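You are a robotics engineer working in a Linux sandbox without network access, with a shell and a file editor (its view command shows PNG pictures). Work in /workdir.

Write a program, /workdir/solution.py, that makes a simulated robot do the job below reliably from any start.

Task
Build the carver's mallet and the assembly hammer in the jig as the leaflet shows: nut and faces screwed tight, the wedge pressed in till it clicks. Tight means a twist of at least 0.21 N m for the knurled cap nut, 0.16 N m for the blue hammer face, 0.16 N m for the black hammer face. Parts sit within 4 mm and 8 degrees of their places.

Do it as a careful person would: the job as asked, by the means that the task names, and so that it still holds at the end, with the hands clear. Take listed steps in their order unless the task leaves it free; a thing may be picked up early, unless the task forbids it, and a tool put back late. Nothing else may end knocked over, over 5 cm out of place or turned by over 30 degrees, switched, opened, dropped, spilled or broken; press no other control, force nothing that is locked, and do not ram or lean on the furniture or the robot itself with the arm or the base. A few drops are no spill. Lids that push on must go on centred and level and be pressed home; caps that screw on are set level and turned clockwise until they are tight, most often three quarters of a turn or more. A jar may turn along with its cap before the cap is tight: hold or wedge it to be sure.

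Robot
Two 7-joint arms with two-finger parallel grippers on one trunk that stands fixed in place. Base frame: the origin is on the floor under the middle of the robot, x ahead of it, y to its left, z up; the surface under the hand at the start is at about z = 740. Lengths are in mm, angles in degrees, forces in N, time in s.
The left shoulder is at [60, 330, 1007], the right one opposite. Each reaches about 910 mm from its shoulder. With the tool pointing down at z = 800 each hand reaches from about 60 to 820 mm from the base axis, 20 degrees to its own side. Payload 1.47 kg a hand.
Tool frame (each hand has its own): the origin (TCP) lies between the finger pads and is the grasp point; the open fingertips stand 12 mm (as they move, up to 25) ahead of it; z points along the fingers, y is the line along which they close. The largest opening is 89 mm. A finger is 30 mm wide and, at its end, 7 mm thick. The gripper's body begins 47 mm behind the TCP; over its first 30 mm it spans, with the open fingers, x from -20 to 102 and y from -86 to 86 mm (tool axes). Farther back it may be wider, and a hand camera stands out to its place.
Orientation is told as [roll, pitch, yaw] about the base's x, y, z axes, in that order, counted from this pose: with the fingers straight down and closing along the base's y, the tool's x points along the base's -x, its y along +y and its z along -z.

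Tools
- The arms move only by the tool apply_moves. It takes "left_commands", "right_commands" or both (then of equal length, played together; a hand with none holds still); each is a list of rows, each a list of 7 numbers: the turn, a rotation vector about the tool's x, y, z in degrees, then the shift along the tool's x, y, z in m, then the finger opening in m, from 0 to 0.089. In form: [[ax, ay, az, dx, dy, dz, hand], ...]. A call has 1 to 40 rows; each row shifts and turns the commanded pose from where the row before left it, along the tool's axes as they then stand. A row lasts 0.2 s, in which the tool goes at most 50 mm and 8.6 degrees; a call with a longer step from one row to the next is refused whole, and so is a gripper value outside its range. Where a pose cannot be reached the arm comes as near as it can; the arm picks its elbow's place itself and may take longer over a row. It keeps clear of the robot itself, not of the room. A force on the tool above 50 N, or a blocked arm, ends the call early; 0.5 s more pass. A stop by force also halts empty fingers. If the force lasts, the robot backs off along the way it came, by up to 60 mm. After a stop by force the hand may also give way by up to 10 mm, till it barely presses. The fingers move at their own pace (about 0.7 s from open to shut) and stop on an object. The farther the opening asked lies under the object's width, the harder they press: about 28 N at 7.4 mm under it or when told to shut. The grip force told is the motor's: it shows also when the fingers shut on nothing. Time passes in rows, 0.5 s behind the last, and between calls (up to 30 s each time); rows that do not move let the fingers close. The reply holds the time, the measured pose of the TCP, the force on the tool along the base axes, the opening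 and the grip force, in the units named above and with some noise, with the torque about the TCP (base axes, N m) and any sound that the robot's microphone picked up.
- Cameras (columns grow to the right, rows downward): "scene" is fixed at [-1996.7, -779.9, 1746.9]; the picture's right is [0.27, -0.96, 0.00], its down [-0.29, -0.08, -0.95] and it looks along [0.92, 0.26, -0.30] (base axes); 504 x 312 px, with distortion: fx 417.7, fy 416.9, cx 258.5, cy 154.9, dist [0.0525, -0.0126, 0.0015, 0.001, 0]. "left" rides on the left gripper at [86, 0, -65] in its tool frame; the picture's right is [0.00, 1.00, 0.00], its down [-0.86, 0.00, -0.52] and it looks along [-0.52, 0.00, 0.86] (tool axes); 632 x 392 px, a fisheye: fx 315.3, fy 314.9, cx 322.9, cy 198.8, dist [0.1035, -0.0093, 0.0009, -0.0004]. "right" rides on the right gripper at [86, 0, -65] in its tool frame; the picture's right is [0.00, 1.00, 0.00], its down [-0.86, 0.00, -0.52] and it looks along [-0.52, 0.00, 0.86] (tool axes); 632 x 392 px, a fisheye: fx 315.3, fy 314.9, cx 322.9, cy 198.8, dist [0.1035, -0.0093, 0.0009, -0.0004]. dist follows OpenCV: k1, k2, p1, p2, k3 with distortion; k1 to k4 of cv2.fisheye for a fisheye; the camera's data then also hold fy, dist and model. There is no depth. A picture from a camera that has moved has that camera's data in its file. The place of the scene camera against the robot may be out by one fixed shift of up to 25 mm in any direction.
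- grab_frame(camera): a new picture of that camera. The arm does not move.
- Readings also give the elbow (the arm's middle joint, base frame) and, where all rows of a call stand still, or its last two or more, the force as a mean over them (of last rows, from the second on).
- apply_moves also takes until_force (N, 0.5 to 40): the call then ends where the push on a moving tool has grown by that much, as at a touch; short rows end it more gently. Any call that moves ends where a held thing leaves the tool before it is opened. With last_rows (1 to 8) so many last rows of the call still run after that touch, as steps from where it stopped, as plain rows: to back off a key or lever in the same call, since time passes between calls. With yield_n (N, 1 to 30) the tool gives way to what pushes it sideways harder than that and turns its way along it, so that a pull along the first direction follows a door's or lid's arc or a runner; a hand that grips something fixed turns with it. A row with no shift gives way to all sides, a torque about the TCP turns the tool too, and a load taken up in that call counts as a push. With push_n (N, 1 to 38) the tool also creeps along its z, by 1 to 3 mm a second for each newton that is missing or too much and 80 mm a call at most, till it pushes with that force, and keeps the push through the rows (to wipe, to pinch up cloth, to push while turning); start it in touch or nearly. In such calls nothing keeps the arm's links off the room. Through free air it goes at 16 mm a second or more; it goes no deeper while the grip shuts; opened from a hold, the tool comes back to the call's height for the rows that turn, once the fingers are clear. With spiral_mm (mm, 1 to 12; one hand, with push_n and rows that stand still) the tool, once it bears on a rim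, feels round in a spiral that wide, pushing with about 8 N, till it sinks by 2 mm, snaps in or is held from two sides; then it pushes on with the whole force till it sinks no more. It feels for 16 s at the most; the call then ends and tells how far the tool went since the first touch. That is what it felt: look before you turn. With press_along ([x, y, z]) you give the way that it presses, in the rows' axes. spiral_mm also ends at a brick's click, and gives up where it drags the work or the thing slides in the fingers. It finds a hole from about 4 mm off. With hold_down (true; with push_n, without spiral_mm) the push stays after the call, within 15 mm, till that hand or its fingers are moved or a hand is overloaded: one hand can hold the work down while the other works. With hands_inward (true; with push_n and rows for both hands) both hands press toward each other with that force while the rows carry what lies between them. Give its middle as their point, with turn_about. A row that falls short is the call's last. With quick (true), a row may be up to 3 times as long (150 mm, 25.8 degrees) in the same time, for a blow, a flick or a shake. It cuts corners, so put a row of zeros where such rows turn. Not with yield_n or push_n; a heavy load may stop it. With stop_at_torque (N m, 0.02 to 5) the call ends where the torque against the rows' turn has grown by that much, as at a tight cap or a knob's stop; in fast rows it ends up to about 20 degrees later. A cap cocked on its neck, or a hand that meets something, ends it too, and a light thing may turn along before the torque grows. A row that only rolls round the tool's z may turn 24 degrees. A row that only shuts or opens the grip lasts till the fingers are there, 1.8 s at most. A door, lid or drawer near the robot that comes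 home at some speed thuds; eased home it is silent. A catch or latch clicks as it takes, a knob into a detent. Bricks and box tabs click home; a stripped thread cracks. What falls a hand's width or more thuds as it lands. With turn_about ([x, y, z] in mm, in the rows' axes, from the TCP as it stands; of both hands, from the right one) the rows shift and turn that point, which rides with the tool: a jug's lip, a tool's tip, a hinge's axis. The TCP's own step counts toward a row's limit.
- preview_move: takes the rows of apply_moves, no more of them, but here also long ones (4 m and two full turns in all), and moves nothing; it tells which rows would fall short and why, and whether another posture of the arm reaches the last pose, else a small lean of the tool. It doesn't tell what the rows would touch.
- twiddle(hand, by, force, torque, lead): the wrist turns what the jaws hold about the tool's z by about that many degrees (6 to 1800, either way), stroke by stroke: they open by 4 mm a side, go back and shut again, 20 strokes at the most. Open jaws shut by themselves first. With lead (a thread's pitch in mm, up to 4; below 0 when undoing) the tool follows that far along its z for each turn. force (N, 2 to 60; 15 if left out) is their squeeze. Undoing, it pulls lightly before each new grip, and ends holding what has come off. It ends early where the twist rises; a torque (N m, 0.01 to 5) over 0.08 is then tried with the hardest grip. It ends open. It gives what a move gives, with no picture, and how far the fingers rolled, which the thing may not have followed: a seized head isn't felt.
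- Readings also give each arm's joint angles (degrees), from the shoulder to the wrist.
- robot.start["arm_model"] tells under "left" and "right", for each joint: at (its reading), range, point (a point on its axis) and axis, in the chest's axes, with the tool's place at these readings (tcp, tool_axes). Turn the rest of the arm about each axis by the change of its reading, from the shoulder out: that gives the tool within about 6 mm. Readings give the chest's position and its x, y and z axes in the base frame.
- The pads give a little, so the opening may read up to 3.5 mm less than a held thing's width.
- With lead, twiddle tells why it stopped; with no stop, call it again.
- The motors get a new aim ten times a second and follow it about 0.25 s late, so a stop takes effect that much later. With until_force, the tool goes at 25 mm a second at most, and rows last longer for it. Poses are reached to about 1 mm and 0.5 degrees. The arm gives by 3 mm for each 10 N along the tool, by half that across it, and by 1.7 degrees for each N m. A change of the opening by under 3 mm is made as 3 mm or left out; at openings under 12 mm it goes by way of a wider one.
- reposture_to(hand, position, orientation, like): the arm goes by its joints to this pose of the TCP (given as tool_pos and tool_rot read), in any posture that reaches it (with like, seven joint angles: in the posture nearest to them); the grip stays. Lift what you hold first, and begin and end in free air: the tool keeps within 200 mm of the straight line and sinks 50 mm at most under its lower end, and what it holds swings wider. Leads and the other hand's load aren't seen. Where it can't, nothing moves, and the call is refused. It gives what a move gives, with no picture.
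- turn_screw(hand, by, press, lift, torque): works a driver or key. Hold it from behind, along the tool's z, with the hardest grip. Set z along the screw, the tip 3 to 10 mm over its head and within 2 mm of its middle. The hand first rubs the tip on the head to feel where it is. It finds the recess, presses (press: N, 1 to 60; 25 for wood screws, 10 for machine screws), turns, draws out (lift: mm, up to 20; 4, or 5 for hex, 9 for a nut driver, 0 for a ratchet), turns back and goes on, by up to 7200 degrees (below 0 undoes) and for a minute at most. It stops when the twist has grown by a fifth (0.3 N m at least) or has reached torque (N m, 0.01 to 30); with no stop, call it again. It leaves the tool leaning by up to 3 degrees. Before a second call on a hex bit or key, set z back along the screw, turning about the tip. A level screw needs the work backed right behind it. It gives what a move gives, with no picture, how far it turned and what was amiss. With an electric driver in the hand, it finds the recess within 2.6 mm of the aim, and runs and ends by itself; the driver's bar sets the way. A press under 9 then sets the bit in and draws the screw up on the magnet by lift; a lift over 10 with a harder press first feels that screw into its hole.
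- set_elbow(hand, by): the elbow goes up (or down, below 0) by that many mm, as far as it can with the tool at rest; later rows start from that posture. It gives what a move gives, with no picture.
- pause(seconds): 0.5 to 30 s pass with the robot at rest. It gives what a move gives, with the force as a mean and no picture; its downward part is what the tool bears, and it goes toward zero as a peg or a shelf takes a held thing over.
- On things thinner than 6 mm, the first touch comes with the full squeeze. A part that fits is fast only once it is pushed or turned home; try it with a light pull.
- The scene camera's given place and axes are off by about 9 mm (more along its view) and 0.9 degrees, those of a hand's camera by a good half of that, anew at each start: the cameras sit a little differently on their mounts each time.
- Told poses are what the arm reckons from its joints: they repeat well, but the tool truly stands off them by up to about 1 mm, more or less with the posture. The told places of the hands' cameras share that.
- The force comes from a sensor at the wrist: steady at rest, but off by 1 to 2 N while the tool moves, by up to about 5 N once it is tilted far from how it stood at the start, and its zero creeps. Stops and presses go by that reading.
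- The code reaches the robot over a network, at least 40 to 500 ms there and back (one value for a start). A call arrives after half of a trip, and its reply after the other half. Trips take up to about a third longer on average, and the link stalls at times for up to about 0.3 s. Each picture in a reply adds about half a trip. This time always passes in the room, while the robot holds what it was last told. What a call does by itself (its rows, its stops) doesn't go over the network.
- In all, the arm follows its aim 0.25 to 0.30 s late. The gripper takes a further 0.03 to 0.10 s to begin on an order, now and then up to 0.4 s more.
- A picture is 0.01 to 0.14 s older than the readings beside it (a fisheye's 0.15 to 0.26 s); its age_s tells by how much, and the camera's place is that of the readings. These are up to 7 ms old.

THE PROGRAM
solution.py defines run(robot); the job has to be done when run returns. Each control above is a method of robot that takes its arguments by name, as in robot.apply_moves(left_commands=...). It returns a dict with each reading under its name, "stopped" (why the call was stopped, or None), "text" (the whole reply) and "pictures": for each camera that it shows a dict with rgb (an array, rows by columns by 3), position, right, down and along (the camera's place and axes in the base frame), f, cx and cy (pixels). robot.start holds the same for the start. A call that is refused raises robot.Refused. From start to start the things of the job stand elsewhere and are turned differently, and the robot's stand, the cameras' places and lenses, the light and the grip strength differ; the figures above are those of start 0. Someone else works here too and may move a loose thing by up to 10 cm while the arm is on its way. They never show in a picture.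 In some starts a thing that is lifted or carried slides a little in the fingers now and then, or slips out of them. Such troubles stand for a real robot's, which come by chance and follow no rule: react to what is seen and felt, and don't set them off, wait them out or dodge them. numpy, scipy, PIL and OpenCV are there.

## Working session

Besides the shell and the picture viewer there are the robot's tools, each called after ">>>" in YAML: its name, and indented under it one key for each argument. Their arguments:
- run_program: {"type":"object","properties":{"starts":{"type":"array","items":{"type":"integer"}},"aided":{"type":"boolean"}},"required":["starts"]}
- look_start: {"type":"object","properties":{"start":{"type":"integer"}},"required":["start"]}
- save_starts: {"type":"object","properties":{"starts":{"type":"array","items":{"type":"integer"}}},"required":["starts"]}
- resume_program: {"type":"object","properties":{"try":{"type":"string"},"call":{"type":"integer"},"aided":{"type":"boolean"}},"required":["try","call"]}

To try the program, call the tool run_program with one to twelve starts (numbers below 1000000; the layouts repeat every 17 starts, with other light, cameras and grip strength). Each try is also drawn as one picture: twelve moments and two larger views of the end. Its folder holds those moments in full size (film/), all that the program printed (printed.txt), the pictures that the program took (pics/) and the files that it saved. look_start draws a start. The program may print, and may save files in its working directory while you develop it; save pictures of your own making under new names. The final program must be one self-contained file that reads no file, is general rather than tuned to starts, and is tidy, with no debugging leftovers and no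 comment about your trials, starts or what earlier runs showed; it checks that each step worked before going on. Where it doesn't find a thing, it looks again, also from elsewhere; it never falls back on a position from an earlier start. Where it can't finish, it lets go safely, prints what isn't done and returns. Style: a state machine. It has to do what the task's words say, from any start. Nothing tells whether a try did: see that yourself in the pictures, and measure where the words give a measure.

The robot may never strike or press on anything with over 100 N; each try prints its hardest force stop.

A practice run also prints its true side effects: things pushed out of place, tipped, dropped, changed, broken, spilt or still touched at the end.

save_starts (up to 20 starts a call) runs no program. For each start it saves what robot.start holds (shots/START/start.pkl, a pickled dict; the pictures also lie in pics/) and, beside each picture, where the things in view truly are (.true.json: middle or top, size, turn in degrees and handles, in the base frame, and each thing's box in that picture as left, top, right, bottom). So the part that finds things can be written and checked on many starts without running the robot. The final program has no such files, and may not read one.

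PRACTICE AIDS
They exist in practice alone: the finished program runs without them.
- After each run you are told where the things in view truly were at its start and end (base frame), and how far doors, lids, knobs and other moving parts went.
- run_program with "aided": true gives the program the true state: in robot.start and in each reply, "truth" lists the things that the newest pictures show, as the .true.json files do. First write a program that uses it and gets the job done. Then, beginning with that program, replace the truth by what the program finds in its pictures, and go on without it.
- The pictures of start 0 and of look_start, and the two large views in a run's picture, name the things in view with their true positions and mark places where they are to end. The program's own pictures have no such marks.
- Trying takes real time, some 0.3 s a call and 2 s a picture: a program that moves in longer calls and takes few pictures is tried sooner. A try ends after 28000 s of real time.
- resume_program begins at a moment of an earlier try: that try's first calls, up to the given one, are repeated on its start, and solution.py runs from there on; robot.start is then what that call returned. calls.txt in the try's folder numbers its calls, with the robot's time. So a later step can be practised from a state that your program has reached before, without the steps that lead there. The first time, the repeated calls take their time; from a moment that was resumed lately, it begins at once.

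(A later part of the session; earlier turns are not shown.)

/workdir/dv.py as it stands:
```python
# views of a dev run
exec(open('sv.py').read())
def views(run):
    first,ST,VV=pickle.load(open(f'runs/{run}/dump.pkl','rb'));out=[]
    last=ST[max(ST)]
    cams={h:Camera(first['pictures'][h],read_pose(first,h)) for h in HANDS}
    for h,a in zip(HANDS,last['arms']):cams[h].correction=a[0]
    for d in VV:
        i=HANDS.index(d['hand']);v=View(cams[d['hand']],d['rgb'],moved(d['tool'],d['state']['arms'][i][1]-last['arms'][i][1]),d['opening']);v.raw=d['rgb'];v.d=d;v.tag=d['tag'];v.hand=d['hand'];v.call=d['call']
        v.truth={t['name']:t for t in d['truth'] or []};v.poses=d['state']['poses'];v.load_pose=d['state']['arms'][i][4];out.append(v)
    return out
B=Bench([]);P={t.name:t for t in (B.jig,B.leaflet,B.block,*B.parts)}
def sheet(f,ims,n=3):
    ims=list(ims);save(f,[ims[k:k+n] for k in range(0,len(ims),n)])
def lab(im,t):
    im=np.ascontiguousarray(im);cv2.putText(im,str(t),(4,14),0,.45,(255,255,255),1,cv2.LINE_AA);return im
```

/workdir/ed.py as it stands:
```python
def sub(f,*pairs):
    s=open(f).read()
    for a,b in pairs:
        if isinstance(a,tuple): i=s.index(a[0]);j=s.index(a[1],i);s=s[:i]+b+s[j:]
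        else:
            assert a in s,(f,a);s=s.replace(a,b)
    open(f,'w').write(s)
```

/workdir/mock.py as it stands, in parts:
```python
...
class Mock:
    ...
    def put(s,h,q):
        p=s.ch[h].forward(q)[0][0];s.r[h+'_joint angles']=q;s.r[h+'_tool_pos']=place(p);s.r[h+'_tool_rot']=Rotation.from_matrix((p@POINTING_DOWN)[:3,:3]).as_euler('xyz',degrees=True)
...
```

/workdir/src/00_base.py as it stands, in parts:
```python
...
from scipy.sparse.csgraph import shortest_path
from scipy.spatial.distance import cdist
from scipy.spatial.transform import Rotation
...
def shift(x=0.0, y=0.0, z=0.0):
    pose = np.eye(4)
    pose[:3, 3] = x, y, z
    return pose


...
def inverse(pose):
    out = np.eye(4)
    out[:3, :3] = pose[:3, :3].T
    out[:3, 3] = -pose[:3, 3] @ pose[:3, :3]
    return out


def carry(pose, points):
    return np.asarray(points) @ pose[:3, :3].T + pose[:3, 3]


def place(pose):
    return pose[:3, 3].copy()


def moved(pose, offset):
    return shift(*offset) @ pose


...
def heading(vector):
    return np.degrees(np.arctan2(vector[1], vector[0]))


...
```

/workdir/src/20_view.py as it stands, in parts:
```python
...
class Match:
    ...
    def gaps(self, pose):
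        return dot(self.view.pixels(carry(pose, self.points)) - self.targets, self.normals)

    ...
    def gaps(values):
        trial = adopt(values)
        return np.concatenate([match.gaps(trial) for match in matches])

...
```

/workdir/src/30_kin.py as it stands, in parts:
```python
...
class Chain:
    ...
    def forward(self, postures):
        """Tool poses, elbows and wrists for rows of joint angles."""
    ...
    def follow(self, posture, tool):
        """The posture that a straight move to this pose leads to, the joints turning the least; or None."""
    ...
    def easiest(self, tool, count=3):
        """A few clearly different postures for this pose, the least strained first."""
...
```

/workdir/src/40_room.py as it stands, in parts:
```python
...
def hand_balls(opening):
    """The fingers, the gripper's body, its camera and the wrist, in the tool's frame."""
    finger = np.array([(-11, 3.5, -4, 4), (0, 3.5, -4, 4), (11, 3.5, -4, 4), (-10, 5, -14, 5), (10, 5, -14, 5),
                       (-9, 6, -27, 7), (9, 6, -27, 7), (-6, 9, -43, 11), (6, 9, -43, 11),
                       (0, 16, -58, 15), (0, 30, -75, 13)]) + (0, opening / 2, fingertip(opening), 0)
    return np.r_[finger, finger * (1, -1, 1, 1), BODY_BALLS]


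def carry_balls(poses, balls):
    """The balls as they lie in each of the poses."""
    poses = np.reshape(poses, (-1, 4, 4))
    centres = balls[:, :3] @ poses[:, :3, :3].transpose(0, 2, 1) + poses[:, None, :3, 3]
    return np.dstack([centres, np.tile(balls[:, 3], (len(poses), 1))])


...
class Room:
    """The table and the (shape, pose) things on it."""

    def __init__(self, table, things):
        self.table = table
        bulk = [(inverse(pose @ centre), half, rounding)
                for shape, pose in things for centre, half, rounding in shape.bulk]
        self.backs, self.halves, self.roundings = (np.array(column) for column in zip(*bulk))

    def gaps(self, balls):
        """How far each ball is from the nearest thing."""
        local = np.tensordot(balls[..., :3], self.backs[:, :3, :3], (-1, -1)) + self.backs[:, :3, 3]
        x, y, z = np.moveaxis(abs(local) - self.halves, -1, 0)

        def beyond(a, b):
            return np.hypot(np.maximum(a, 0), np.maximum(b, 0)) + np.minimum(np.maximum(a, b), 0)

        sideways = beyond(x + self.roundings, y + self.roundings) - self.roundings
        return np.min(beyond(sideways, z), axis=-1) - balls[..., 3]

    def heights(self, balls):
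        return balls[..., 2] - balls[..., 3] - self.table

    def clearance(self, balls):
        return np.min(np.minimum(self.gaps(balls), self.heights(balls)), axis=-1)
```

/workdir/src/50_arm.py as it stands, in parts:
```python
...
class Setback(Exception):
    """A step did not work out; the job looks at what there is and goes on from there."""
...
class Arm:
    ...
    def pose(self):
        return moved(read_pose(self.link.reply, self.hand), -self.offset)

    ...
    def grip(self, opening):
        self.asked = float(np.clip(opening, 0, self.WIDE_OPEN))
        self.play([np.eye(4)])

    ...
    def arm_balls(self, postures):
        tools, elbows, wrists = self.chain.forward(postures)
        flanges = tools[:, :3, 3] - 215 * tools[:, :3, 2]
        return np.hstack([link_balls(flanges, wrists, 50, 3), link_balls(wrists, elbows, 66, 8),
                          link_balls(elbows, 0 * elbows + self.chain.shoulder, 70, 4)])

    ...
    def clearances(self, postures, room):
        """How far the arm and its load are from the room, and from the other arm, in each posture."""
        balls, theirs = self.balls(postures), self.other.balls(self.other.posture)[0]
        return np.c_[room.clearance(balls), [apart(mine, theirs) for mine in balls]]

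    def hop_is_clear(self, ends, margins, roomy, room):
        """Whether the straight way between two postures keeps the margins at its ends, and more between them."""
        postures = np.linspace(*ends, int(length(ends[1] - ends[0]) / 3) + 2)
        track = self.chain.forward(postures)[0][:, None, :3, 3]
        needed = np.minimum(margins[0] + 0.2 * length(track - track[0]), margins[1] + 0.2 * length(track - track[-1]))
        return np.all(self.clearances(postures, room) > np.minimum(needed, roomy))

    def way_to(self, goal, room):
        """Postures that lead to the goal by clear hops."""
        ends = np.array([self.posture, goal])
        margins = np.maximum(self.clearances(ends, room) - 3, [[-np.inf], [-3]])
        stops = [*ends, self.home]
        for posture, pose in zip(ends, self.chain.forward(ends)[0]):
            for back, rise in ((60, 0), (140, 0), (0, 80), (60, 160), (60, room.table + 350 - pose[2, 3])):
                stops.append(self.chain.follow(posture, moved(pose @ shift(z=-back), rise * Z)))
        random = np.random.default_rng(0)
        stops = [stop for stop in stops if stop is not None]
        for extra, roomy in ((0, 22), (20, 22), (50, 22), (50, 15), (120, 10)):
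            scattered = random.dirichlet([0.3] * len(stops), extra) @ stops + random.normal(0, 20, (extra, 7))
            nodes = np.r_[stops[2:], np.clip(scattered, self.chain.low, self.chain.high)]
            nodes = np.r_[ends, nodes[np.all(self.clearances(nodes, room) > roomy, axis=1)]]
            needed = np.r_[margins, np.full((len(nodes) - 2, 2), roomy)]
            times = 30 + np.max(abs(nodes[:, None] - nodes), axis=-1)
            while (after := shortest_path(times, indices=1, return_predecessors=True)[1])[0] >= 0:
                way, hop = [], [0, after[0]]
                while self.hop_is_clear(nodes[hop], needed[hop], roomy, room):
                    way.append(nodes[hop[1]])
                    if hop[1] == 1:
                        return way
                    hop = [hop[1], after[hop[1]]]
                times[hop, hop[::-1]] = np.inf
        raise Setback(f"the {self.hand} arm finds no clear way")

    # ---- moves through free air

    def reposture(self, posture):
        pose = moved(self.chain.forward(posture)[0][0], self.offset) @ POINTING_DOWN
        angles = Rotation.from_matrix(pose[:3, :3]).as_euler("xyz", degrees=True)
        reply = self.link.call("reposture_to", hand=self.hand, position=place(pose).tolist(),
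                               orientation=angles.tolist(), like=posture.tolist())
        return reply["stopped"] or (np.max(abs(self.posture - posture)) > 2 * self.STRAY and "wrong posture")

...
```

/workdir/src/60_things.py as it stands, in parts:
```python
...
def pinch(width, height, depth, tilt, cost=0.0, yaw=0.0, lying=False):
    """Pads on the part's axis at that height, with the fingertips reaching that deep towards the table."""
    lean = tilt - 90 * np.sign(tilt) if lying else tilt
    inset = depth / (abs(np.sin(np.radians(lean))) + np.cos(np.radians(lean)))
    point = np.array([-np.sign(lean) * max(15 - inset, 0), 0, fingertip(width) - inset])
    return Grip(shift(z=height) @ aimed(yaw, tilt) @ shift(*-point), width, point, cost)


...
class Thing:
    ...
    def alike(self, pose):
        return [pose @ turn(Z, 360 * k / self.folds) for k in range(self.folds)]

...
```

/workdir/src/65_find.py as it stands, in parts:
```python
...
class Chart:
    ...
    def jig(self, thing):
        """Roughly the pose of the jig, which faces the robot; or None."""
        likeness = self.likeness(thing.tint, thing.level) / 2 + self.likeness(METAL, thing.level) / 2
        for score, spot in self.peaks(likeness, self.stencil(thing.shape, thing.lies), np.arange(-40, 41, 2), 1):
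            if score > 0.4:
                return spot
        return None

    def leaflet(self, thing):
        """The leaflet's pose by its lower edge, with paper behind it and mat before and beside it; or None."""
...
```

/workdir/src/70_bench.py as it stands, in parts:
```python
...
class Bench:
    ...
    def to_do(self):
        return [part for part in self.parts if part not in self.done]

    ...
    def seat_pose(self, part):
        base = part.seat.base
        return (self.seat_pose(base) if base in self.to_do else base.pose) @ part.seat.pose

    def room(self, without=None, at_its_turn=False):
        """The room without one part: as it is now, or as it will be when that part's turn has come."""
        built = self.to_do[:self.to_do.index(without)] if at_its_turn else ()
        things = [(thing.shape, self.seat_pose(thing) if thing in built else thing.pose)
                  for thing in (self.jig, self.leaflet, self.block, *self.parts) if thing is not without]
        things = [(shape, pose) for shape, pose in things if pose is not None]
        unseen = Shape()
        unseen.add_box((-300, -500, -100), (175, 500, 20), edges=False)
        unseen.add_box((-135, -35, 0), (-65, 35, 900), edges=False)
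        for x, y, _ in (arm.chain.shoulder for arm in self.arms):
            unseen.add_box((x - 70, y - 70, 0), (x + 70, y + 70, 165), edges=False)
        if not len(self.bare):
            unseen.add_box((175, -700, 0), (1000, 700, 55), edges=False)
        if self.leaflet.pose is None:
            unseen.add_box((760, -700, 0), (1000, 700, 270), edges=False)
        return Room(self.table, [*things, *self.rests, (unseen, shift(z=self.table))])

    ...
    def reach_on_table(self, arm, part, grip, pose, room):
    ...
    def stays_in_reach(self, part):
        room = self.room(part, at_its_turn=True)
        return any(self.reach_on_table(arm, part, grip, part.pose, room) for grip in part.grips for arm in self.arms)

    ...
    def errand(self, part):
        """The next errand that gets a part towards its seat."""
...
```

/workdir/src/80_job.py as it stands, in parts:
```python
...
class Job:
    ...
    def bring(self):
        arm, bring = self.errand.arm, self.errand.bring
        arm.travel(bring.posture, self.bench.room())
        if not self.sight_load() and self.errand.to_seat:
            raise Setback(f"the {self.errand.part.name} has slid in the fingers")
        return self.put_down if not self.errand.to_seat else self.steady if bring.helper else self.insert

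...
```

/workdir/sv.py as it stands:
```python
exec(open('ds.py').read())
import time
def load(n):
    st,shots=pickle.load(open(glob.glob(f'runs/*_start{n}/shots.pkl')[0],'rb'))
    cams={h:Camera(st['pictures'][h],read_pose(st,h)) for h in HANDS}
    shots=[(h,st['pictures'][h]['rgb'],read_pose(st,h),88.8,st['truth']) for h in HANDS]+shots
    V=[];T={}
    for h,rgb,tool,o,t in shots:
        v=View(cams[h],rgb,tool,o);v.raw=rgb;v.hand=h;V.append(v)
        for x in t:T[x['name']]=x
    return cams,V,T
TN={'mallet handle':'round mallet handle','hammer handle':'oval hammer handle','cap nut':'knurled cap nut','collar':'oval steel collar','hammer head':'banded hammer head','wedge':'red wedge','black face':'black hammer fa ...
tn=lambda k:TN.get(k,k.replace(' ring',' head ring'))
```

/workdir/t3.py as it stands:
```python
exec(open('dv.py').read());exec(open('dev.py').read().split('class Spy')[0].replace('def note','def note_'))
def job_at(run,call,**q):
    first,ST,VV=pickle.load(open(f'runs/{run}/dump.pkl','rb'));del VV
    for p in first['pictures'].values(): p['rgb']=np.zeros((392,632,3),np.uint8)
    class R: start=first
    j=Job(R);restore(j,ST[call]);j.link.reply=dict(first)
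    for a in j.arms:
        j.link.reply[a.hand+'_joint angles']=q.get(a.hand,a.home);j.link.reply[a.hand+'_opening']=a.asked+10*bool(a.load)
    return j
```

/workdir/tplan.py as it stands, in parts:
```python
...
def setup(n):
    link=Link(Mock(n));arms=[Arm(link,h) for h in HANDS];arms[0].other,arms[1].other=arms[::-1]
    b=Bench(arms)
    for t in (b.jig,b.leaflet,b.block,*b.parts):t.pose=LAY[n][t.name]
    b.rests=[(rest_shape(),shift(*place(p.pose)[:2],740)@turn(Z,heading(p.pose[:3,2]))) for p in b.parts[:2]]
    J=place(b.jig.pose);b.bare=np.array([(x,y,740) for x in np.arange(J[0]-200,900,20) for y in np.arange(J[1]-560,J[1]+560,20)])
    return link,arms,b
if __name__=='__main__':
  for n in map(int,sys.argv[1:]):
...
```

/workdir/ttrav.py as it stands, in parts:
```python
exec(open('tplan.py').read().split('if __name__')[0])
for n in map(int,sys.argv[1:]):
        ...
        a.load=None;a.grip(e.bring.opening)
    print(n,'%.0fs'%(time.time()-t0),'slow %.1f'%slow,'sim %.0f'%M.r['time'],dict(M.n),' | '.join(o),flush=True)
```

```bash
cd /workdir && grep -l "left the tool" runs/*/log.txt runs/*/printed.txt 2>/dev/null | while read f; do echo $f; grep -B2 "left the tool" $f | grep -v "#" | cut -c1-200 | head -6; done; cat > t11.py <<'E'
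exec(open('t3.py').read())
first,ST,VV=pickle.load(open('runs/023_start53/dump.pkl','rb'));del VV
c=max(ST);j=job_at('023_start53',c);b=j.bench;p=b.to_do[0]
print(p.name,place(p.pose),'jig',place(b.jig.pose),heading(b.jig.pose[:3,0]),'leaflet',place(b.leaflet.pose),heading(b.leaflet.pose[:3,0]),place(inverse(b.leaflet.pose)@p.pose))
room=b.room(p)
for a in j.arms:
  for tilt in (0,15,25,35,45,55,-20,-35):
    g=pinch(31.6,8,5,tilt);o=[]
    for al in p.alike(p.pose):
        t=al@g.pose;hv=moved(t,55*Z);hb=carry_balls([hv,t],hand_balls(42));gap=room.gaps(hb).min();qs=a.chain.easiest(t)
        if qs:o.append('%d:g%.0f/a%.0f'%(heading(t[:3,0]),gap,max(room.clearance(a.arm_balls(q)).min() for q in qs)))
    print(a.hand,tilt,bool(b.reach_on_table(a,p,g,p.pose,room)),' '.join(o))
E
python3 t11.py
```

```text
runs/017_start12/log.txt
328 648.9 apply l 18  [675.4, -21.6, 1007.1] F [0.0, -0.9, 0.4] M [0.14, 0.02, 0.05] o 41.3 0.2 q [ 50  46 -25  53  -5  73  64]
329 650.8 apply l 1  [675.4, -22.0, 1006.0] F [-0.1, -1.5, 0.1] M [0.15, 0.04, 0.07] o 31.8 26.6 
330 656.1 apply l 19 {'stop_at_torque': 0.336} [671.3, -38.9, 1017.9] F [-0.2, -2.4, 0.2] M [0.17, -0.24, 0.1] o 21.7 0.1 q [ 21  35   8  67  16  60 -52] stopped in row 18 (left hand): the held thing 
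runs/019_start4/log.txt
738 1188.3 repos l   [330.5, 520.0, 1100.7] F [-0.3, 0.0, 0.2] M [-0.03, -0.06, 0.0] o 60.1 0.1 q [-34 -28  -1 122   0  87   1] stops so far: 1, the hardest at 57 N
== bring blue face right tilt 0 after call 738 cpu 34
739 1189.7 repos r   [488.2, -192.6, 933.8] F [-0.3, 2.7, -2.0] M [0.18, 0.05, -0.05] o 33.6 0.0 q [-10  22  -4 120  68  97 110] stops so far: 1, the hardest at 57 N stopped (right hand): the held thi
runs/023_start50/log.txt
236 383.6 apply l 4  [590.2, 263.8, 823.7] F [1.0, 0.4, 0.5] M [-0.02, 0.12, -0.08] o 44.5 2.2 q [-16  26   5 136 -57 -32  19]
== bring cream ring left tilt 45 after call 236 cpu 21
237 384.1 apply l 7  [593.0, 262.0, 827.8] F [1.0, -0.1, 0.4] M [0.02, 0.12, -0.04] o 39.7 0.1 q [-16  25   5 136 -58 -31  21] stopped in row 1 (left hand): the held thing left the tool; the commanded
--
490 806.0 apply r 4  [355.2, -79.7, 826.6] F [0.1, 0.1, 0.0] M [0.01, 0.0, 0.01] o 27.2 0.0 q [ 54   7   8 140 -56  59 142]
== bring collar right tilt 45 after call 490 cpu 33
runs/023_start52/log.txt
301 496.2 apply l 13 {'until_force': 6} [529.3, 109.6, 768.3] F [0.1, -0.8, 0.3] M [0.15, 0.04, 0.06] o 71.9 0.1 q [  9  33   1 141 -38 -40   4]
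302 497.5 apply l 1  [529.3, 109.6, 768.5] F [0.3, -0.8, 0.9] M [0.16, 0.06, 0.03] o 51.9 27.6 
303 498.9 apply l 4  [529.0, 110.7, 824.1] F [0.4, -0.7, 0.6] M [0.16, 0.09, 0.02] o 40.0 0.1 q [  3  22   5 143 -48 -32  13] stopped in row 4 (left hand): the held thing left the tool; the commanded 
runs/023_start56/log.txt
467 749.6 apply r 13 {'until_force': 6} [504.3, -373.6, 769.5] F [0.0, 0.1, 0.0] M [0.01, 0.01, 0.0] o 72.4 0.0 q [  -1   16   -4  134    2   30 -107]
468 750.8 apply r 1  [504.2, -373.6, 769.4] F [0.0, 0.1, 0.1] M [0.0, 0.02, 0.01] o 50.0 21.3 
469 752.1 apply r 4  [504.0, -373.6, 825.2] F [0.0, -0.1, -0.2] M [0.04, 0.01, 0.0] o 40.3 0.1 q [  -1    8   -5  133    1   39 -106] stopped in row 4 (right hand): the held thing left the tool; the c
--
539 859.8 apply r 4  [577.7, -439.3, 823.8] F [0.7, 1.7, 0.5] M [-0.06, 0.02, 0.03] o 32.0 20.9 q [ 13  50 -11  78 -32  91 139]
== bring wedge right tilt 35 after call 539 cpu 33
runs/019_start4/printed.txt
Setback: the left arm was stopped on its way: stopped (left hand): the force on the tool passed its limit at 57 N (the readings are from after the stop); the commanded pose is now the measured one.
Setback: the thread of the blue face has not caught.
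Setback: the right arm was stopped on its way: stopped (right hand): the held thing left the tool; the commanded pose is now the measured one.
runs/023_start50/printed.txt
Setback: the left arm was stopped on its way: stopped in row 1 (left hand): the held thing left the tool; the commanded pose is now the measured one.
Setback: the right arm was stopped on its way: stopped in row 1 (right hand): the held thing left the tool; the commanded pose is now the measured one.
runs/023_start56/printed.txt
Setback: the fingers met something on the way to the hammer head.
Setback: the wedge is not where it was.
Setback: the right arm was stopped on its way: stopped in row 17 (right hand): the held thing left the tool; the commanded pose is now the measured one.
cap nut [859.6  -87.96 740.52] jig [619.75 -99.64 740.52] 0.03358052045511276 leaflet [830.16 273.32 740.  ] -4.482518663230552 [  57.59 -357.87    0.52]
left 0 False 
left 15 False 
left 25 False 
left 35 False 
left 45 False 
left 55 False 
left -20 False 
left -35 False 
right 0 False 
right 15 False 
right 25 False 
right 35 False 0:g-6/a-44 14:g29/a-56 29:g68/a-40
right 45 False 0:g-20/a-50 14:g28/a-46 29:g47/a-46 44:g59/a-25 -14:g-51/a-37
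right 55 True 0:g-16/a-54 14:g14/a-46 29:g27/a-42 45:g42/a-27 59:g35/a11 -14:g-53/a-52
right -20 False 
right -35 False 180:g-6/a-50 -165:g16/a-40 -149:g24/a-50
```

View /workdir/runs/023_start53/film.png

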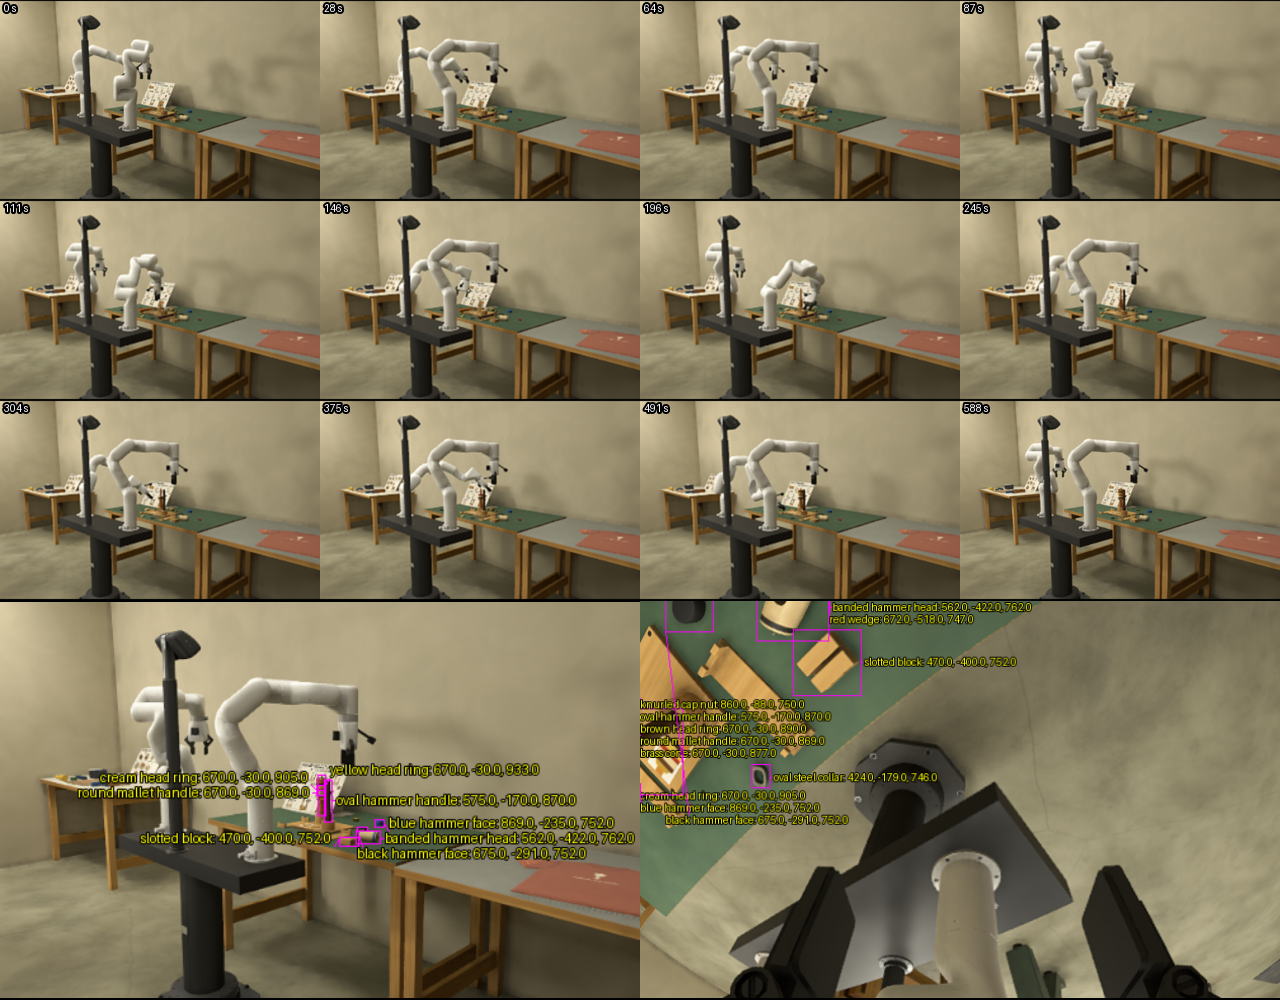

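```bash
cd /workdir && cp -r src src_v5
cat > t12.py <<'E'
exec(open('dv.py').read())
for r in ('021_start46','021_start47','021_start48','021_start49','023_start50','023_start51','023_start52','023_start53','023_start56','023_start57'):
    first,ST,VV=pickle.load(open(f'runs/{r}/dump.pkl','rb'))
    s=[ST[k] for k in sorted(ST) if len(ST[k]['bare'])][0];J=s['poses']['jig'];b=carry(inverse(J),s['bare'].astype(float))
    pp=np.array([place(inverse(J)@p) for k,p in s['poses'].items() if p is not None and k not in('leaflet',)])
    print(r,place(J).round(),round(heading(J[:3,0])),b.min(0)[:2].round(),b.max(0)[:2].round(),'parts',pp.min(0)[:2].round(),pp.max(0)[:2].round())
    if r[-2:] in('52','56'):
        last=None
        for d in VV:
            for t in d['truth'] or []:
                if t['name'] in (tn('red ring'),tn('hammer head'))[r[-1]=='6'] and (t['centre'],t['tilt'])!=last:last=(t['centre'],t['tilt']);print('  ',d['call'],t)
    del VV
E
python3 t12.py
```

```text
021_start46 [ 620. -100.  741.] 0 [-181. -561.] [282. 560.] parts [-191. -425.] [170. 465.]
021_start47 [570.  51. 741.] 0 [-171. -551.] [330. 550.] parts [-199. -373.] [191. 487.]
021_start48 [570. -50. 742.] 0 [-170. -550.] [331. 550.] parts [-205. -358.] [156. 410.]
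021_start49 [570.   0. 741.] 0 [-171. -561.] [331. 560.] parts [-245. -340.] [165. 365.]
023_start50 [520.  -0. 742.] 0 [-180. -560.] [381. 560.] parts [-213. -425.] [120. 477.]
023_start51 [620. -49. 741.] 0 [-181. -551.] [280. 550.] parts [-198. -413.] [198. 401.]
023_start52 [ 520. -150.  741.] 0 [-180. -510.] [380. 550.] parts [-202. -448.] [195. 453.]
   12 {'name': 'red head ring', 'centre': [317.0, -2.0, 745.0], 'size': [52.0, 52.0, 10.0], 'yaw': -108.0, 'tilt': 0, 'foot_top_z': [740.0, 750.0]}
   218 {'name': 'red head ring', 'centre': [571.0, -80.0, 1021.0], 'size': [52.0, 52.0, 10.0], 'yaw': -152.0, 'tilt': 1, 'foot_top_z': [1016.0, 1027.0]}
   224 {'name': 'red head ring', 'centre': [570.0, -79.0, 919.0], 'size': [52.0, 52.0, 10.0], 'yaw': -153.0, 'tilt': 0, 'foot_top_z': [914.0, 924.0]}
   270 {'name': 'red head ring', 'centre': [570.0, -80.0, 919.0], 'size': [52.0, 52.0, 10.0], 'yaw': -153.0, 'tilt': 0, 'foot_top_z': [914.0, 924.0]}
   367 {'name': 'red head ring', 'centre': [570.0, -79.0, 919.0], 'size': [52.0, 52.0, 10.0], 'yaw': -153.0, 'tilt': 0, 'foot_top_z': [914.0, 924.0]}
   434 {'name': 'red head ring', 'centre': [571.0, -79.0, 919.0], 'size': [52.0, 52.0, 10.0], 'yaw': -156.0, 'tilt': 0, 'foot_top_z': [914.0, 924.0]}
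   438 {'name': 'red head ring', 'centre': [570.0, -79.0, 919.0], 'size': [52.0, 52.0, 10.0], 'yaw': -156.0, 'tilt': 0, 'foot_top_z': [914.0, 924.0]}
023_start53 [ 620. -100.  741.] 0 [-180. -561.] [281. 560.] parts [-222. -423.] [248. 439.]
023_start56 [570. -50. 742.] 0 [-171. -551.] [330. 550.] parts [-217. -367.] [223. 489.]
   14 {'name': 'banded hammer head', 'centre': [504.0, -374.0, 762.0], 'size': [44.0, 50.0, 108.0], 'yaw': 42.0, 'tilt': 90, 'foot_top_z': [740.0, 784.0]}
   474 {'name': 'banded hammer head', 'centre': [495.0, -374.0, 762.0], 'size': [44.0, 50.0, 108.0], 'yaw': 15.0, 'tilt': 90, 'foot_top_z': [740.0, 784.0]}
   504 {'name': 'banded hammer head', 'centre': [525.0, -120.0, 1041.0], 'size': [44.0, 50.0, 108.0], 'yaw': -142.0, 'tilt': 90, 'foot_top_z': [1018.0, 1063.0]}
   510 {'name': 'banded hammer head', 'centre': [525.0, -120.0, 966.0], 'size': [44.0, 50.0, 108.0], 'yaw': 46.0, 'tilt': 90, 'foot_top_z': [944.0, 988.0]}
023_start57 [570.  50. 741.] 0 [-171. -551.] [330. 550.] parts [-205. -462.] [171. 389.]
```

```bash
cd /workdir && cat > e1.py <<'E'
exec(open('ed.py').read())
sub('src/00_base.py',("from scipy.spatial.distance","from scipy.spatial import ConvexHull\nfrom scipy.spatial.distance"))
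sub('src/40_room.py',('''    """The table and the (shape, pose) things on it."""

    def __init__(self, table, things):
        self.table = table
''','''    """The table, points well inside its edge, and the (shape, pose) things on it."""

    def __init__(self, table, inner, things):
        self.table, self.inner = table, inner
'''),('''        return np.min(np.minimum(self.gaps(balls), self.heights(balls)), axis=-1)
''','''        return np.min(np.minimum(self.gaps(balls), self.heights(balls)), axis=-1)

    def risks(self, points):
        """How bad a fall from these points would be: from high up, and near the table's edge or beyond it."""
        sides = ConvexHull(self.inner[:, :2]).equations
        outside = np.max(points[:, :2] @ sides[:, :2].T + sides[:, 2], axis=1)
        return (points[:, 2] - self.table) / 200 * (1 + np.exp(np.minimum(outside, 150) / 40))
'''))
sub('src/50_arm.py',(('    def way_to(self','    # ---- moves through free air'),'''    def likely_stops(self, ends):
        """Postures back from and over both ends of a way, and over the line between them."""
        stops, poses = [], self.chain.forward(ends)[0]
        for posture, pose in zip(ends, poses):
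            for back, rise in ((60, 0), (140, 0), (0, 80), (60, 160), (60, 260)):
                stops.append(self.chain.follow(posture, moved(pose @ shift(z=-back), rise * Z)))
        for posture, point, rise in itertools.product(np.linspace(*ends, 5), np.linspace(*poses[:, :3, 3], 3), (20, 110)):
            pose = self.chain.forward(posture)[0][0]
            stops.append(self.chain.follow(posture, moved(pose, point + rise * Z - place(pose))))
        return [self.home] + [stop for stop in stops if stop is not None]

    def hop_costs(self, nodes, room):
        """About the time of each hop between two postures; with a load, weighed by the risk on the way."""
        times = 30 + np.max(abs(nodes[:, None] - nodes), axis=-1)
        if self.load:
            tools = self.chain.forward(np.linspace(nodes[:, None], nodes, 7).reshape(-1, 7))[0]
            times *= room.risks(tools[:, :3, 3]).reshape(-1, *times.shape).mean(axis=0)
        return times

    def way_to(self, goal, room):
        """Postures that lead to the goal by clear hops."""
        ends = np.array([self.posture, goal])
        margins = np.maximum(self.clearances(ends, room) - 3, [[-np.inf], [-3]])
        stops, random = self.likely_stops(ends), np.random.default_rng(0)
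        for extra, roomy in ((0, 22), (30, 22), (50, 15), (120, 10)):
            scattered = random.dirichlet([0.1] * len(stops), extra) @ stops + random.normal(0, 20, (extra, 7))
            nodes = np.r_[stops, np.clip(scattered, self.chain.low, self.chain.high)]
            nodes = np.r_[ends, nodes[np.all(self.clearances(nodes, room) > roomy, axis=1)]]
            needed, costs = np.r_[margins, np.full((len(nodes) - 2, 2), roomy)], self.hop_costs(nodes, room)
            while (after := shortest_path(costs, indices=1, return_predecessors=True)[1])[0] >= 0:
                way, hop = [], [0, after[0]]
                while self.hop_is_clear(nodes[hop], needed[hop], roomy, room):
                    way.append(nodes[hop[1]])
                    if hop[1] == 1:
                        return way
                    hop = [hop[1], after[hop[1]]]
                costs[hop, hop[::-1]] = np.inf
        raise Setback(f"the {self.hand} arm finds no clear way")

'''))
sub('src/70_bench.py',("Room(self.table, [*things","Room(self.table, self.bare, [*things"))
sub('tplan.py',("J[0]-200,900","J[0]-180,900"))
E
python3 e1.py; cat > trisk.py <<'E'
exec(open('tplan.py').read().split('if __name__')[0])
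import os
f='errs.pkl';C=pickle.load(open(f,'rb')) if os.path.exists(f) else {}
for n in map(int,sys.argv[1:]):
    link,arms,b=setup(n);o=[];M=link.robot;slow=0;tot=0;T=0;J=place(b.jig.pose)
    for k in range(30):
        if not b.to_do:break
        p=([p for p in b.to_do if not b.stays_in_reach(p)] or b.to_do)[0] if k<3 else b.to_do[0]
        e=b.errand(p);a=e.arm;M.put(a.other.hand,a.other.home);M.put(a.hand,e.fetch.posture);link.reply=M.out(0);a.grip(e.fetch.grip.width)
        a.load,a.load_pose,p.pose=p,inverse(e.fetch.grip.pose),None
        t=time.time();w=[a.posture,*a.way_to(e.bring.posture,b.room())];slow=max(slow,time.time()-t)
        q=np.concatenate([np.linspace(x,y,int(abs(x-y).max()/3)+2) for x,y in itertools.pairwise(w)]);tr=a.chain.forward(q)[0][:,:3,3];T+=len(q)
        out=J[0]-240-tr[:,0];i=out.argmax();hi=tr[:,2].max()-max(tr[0,2],tr[-1,2])
        if (out[i]>-60 and out[i]>out[0]+10) or hi>60:o.append('%s out%.0f@%.0f(%.0f) hi%.0f'%(p.name[:8],out[i],tr[i,2]-740,out[0],hi))
        if e.to_seat:b.done.append(p);p.pose=b.seat_pose(p)
        else:p.pose=e.bring.pose
        a.load=None
    print(n,'slow %.1f'%slow,T,' | '.join(o),flush=True)
E
(python3 trisk.py 0 2 4 6 8 10 12 14 16 > o1.txt 2>&1 &  python3 trisk.py 1 3 5 7 9 11 13 15 > o2.txt 2>&1; wait); cat o1.txt o2.txt
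```

```text
0 slow 1.9 897 cap nut out-47@301(-60) hi0 | collar out-76@105(-76) hi99 | black fa out-60@401(-293) hi320 | blue fac out-60@195(-425) hi314 | blue fac out-60@221(-60) hi260
2 slow 1.8 668 black fa out-60@301(-296) hi228 | blue fac out-48@287(-484) hi274 | blue fac out-60@301(-60) hi110
4 slow 2.1 835 collar out23@189(-63) hi20 | black fa out-60@401(-413) hi320 | black fa out-60@161(-60) hi105
6 slow 2.4 763 black fa out-60@401(-320) hi320
8 slow 1.8 598 collar out-61@85(-61) hi82 | wedge out-175@314(-288) hi97 | black fa out-60@401(-326) hi320
10 slow 2.3 756 black fa out-60@81(-260) hi225 | black fa out-52@120(-60) hi110
12 slow 2.3 564 wedge out-39@397(-416) hi312 | black fa out-60@301(-295) hi230
14 slow 1.3 678 black fa out-60@221(-382) hi220
16 slow 2.3 899 collar out-36@70(-77) hi42 | black fa out-57@139(-303) hi58 | black fa out-60@301(-60) hi159
1 slow 3.3 710 collar out-56@127(-72) hi0 | wedge out-50@360(-89) hi46 | black fa out-260@221(-343) hi140
3 slow 1.4 706 black fa out-47@300(-413) hi242 | black fa out-2@64(-60) hi0 | blue fac out-47@300(-435) hi231 | blue fac out-60@301(-60) hi110
5 slow 1.2 710 hammer h out-178@201(-316) hi103 | black fa out-60@301(-255) hi225
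7 slow 11.3 779 black fa out20@227(-334) hi369 | black fa out-194@225(-320) hi124
9 slow 9.0 842 black fa out-60@141(-384) hi396 | black fa out-60@191(-60) hi110
11 slow 6.1 823 red ring out-21@83(-21) hi80 | collar out-102@145(-103) hi94 | wedge out-35@84(-35) hi80 | black fa out33@552(-363) hi471 | black fa out-60@191(-60) hi110
13 slow 1.5 708 black fa out-60@401(-396) hi320
15 slow 1.9 759 yellow r out-61@83(-371) hi80 | yellow r out-58@83(-58) hi99 | wedge out-29@84(-29) hi80 | black fa out-60@301(-265) hi320 | black fa out-60@161(-60) hi104
```

```bash
cd /workdir && grep -h "== put_down" runs/02[13]*/log.txt | awk '{print $3,$4,$5}' | sort | uniq -c; cat > e1.py <<'E'
exec(open('ed.py').read())
sub('src/50_arm.py',(('    def likely_stops(self','    def hop_costs'),'''    def likely_stops(self, ends, count):
        """Postures back from and over both ends of a way, and so many more between them, the wider the more."""
        stops, poses, random = [self.home], self.chain.forward(ends)[0], np.random.default_rng(0)
        for posture, pose in zip(ends, poses):
            for back, rise in ((60, 0), (140, 0), (0, 80), (60, 160), (60, 260)):
                stops.append(self.chain.follow(posture, moved(pose @ shift(z=-back), rise * Z)))
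        low, high = np.sort(poses[:, :3, 3], axis=0) + count * np.array([(-1, -1, 0), (1, 1, 1.5)])
        for posture in np.linspace(*ends, count) + random.normal(0, count / 6, (count, 7)):
            pose = self.chain.forward(posture)[0][0]
            stops.append(self.chain.follow(posture, moved(pose, random.uniform(low, high) - place(pose))))
        return np.array([stop for stop in stops if stop is not None])

'''),(('        stops, random = self.likely','            nodes = np.r_[ends, nodes'),'''        for count, roomy in ((50, 22), (90, 22), (100, 15), (180, 10)):
            nodes = self.likely_stops(ends, count)
'''))
E
python3 e1.py; (python3 trisk.py 0 2 4 6 8 10 12 14 16 > o1.txt 2>&1 &  python3 trisk.py 1 3 5 7 9 11 13 15 > o2.txt 2>&1; wait); cat o1.txt o2.txt
```

```text
      7 black face right
      1 blue face right
      1 cream ring left
      2 wedge right tilt
      1 yellow ring left
0 slow 4.6 930 black fa out-60@401(-293) hi320 | blue fac out-34@93(-425) hi72
2 slow 1.7 731 collar out-48@85(-48) hi99 | black fa out-34@125(-296) hi53 | blue fac out-48@287(-484) hi282
4 slow 2.1 845 collar out-33@203(-63) hi38 | wedge out-175@314(-403) hi66 | black fa out-60@401(-413) hi320 | black fa out-27@208(-60) hi0
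6 slow 1.9 796 brass di out-30@83(-30) hi162 | black fa out-60@401(-320) hi320
8 slow 3.1 616 brass di out-80@83(-80) hi99 | black fa out-60@401(-326) hi320
10 slow 1.1 773 black fa out-60@81(-260) hi220
12 slow 2.1 580 wedge out-39@297(-416) hi225 | black fa out-60@301(-295) hi230
14 slow 1.8 690 collar out-48@85(-48) hi80 | black fa out-60@221(-382) hi220
16 slow 1.4 871 wedge out-173@357(-386) hi80 | black fa out-23@118(-303) hi51 | black fa out-30@168(-60) hi0
1 slow 2.1 724 collar out-56@127(-72) hi0 | wedge out-50@360(-89) hi46 | black fa out-260@141(-343) hi320
3 slow 1.2 735 brass di out-17@83(-17) hi80 | blue fac out-47@300(-435) hi256 | blue fac out-19@91(-60) hi0
5 slow 1.2 732 hammer h out-178@201(-316) hi89 | black fa out-60@301(-255) hi225
7 slow 11.5 814 cream ri out-293@385(-437) hi80 | wedge out-148@83(-148) hi66 | black fa out-156@168(-334) hi140
9 slow 5.3 821 cap nut out-46@201(-68) hi0 | black fa out-60@141(-384) hi106
11 slow 6.5 804 yellow r out-72@83(-72) hi66 | black fa out-60@141(-363) hi106
13 slow 1.9 717 black fa out-60@401(-396) hi320
15 slow 2.8 767 yellow r out-61@83(-371) hi80 | black fa out-60@301(-265) hi320 | black fa out-27@208(-60) hi0
```

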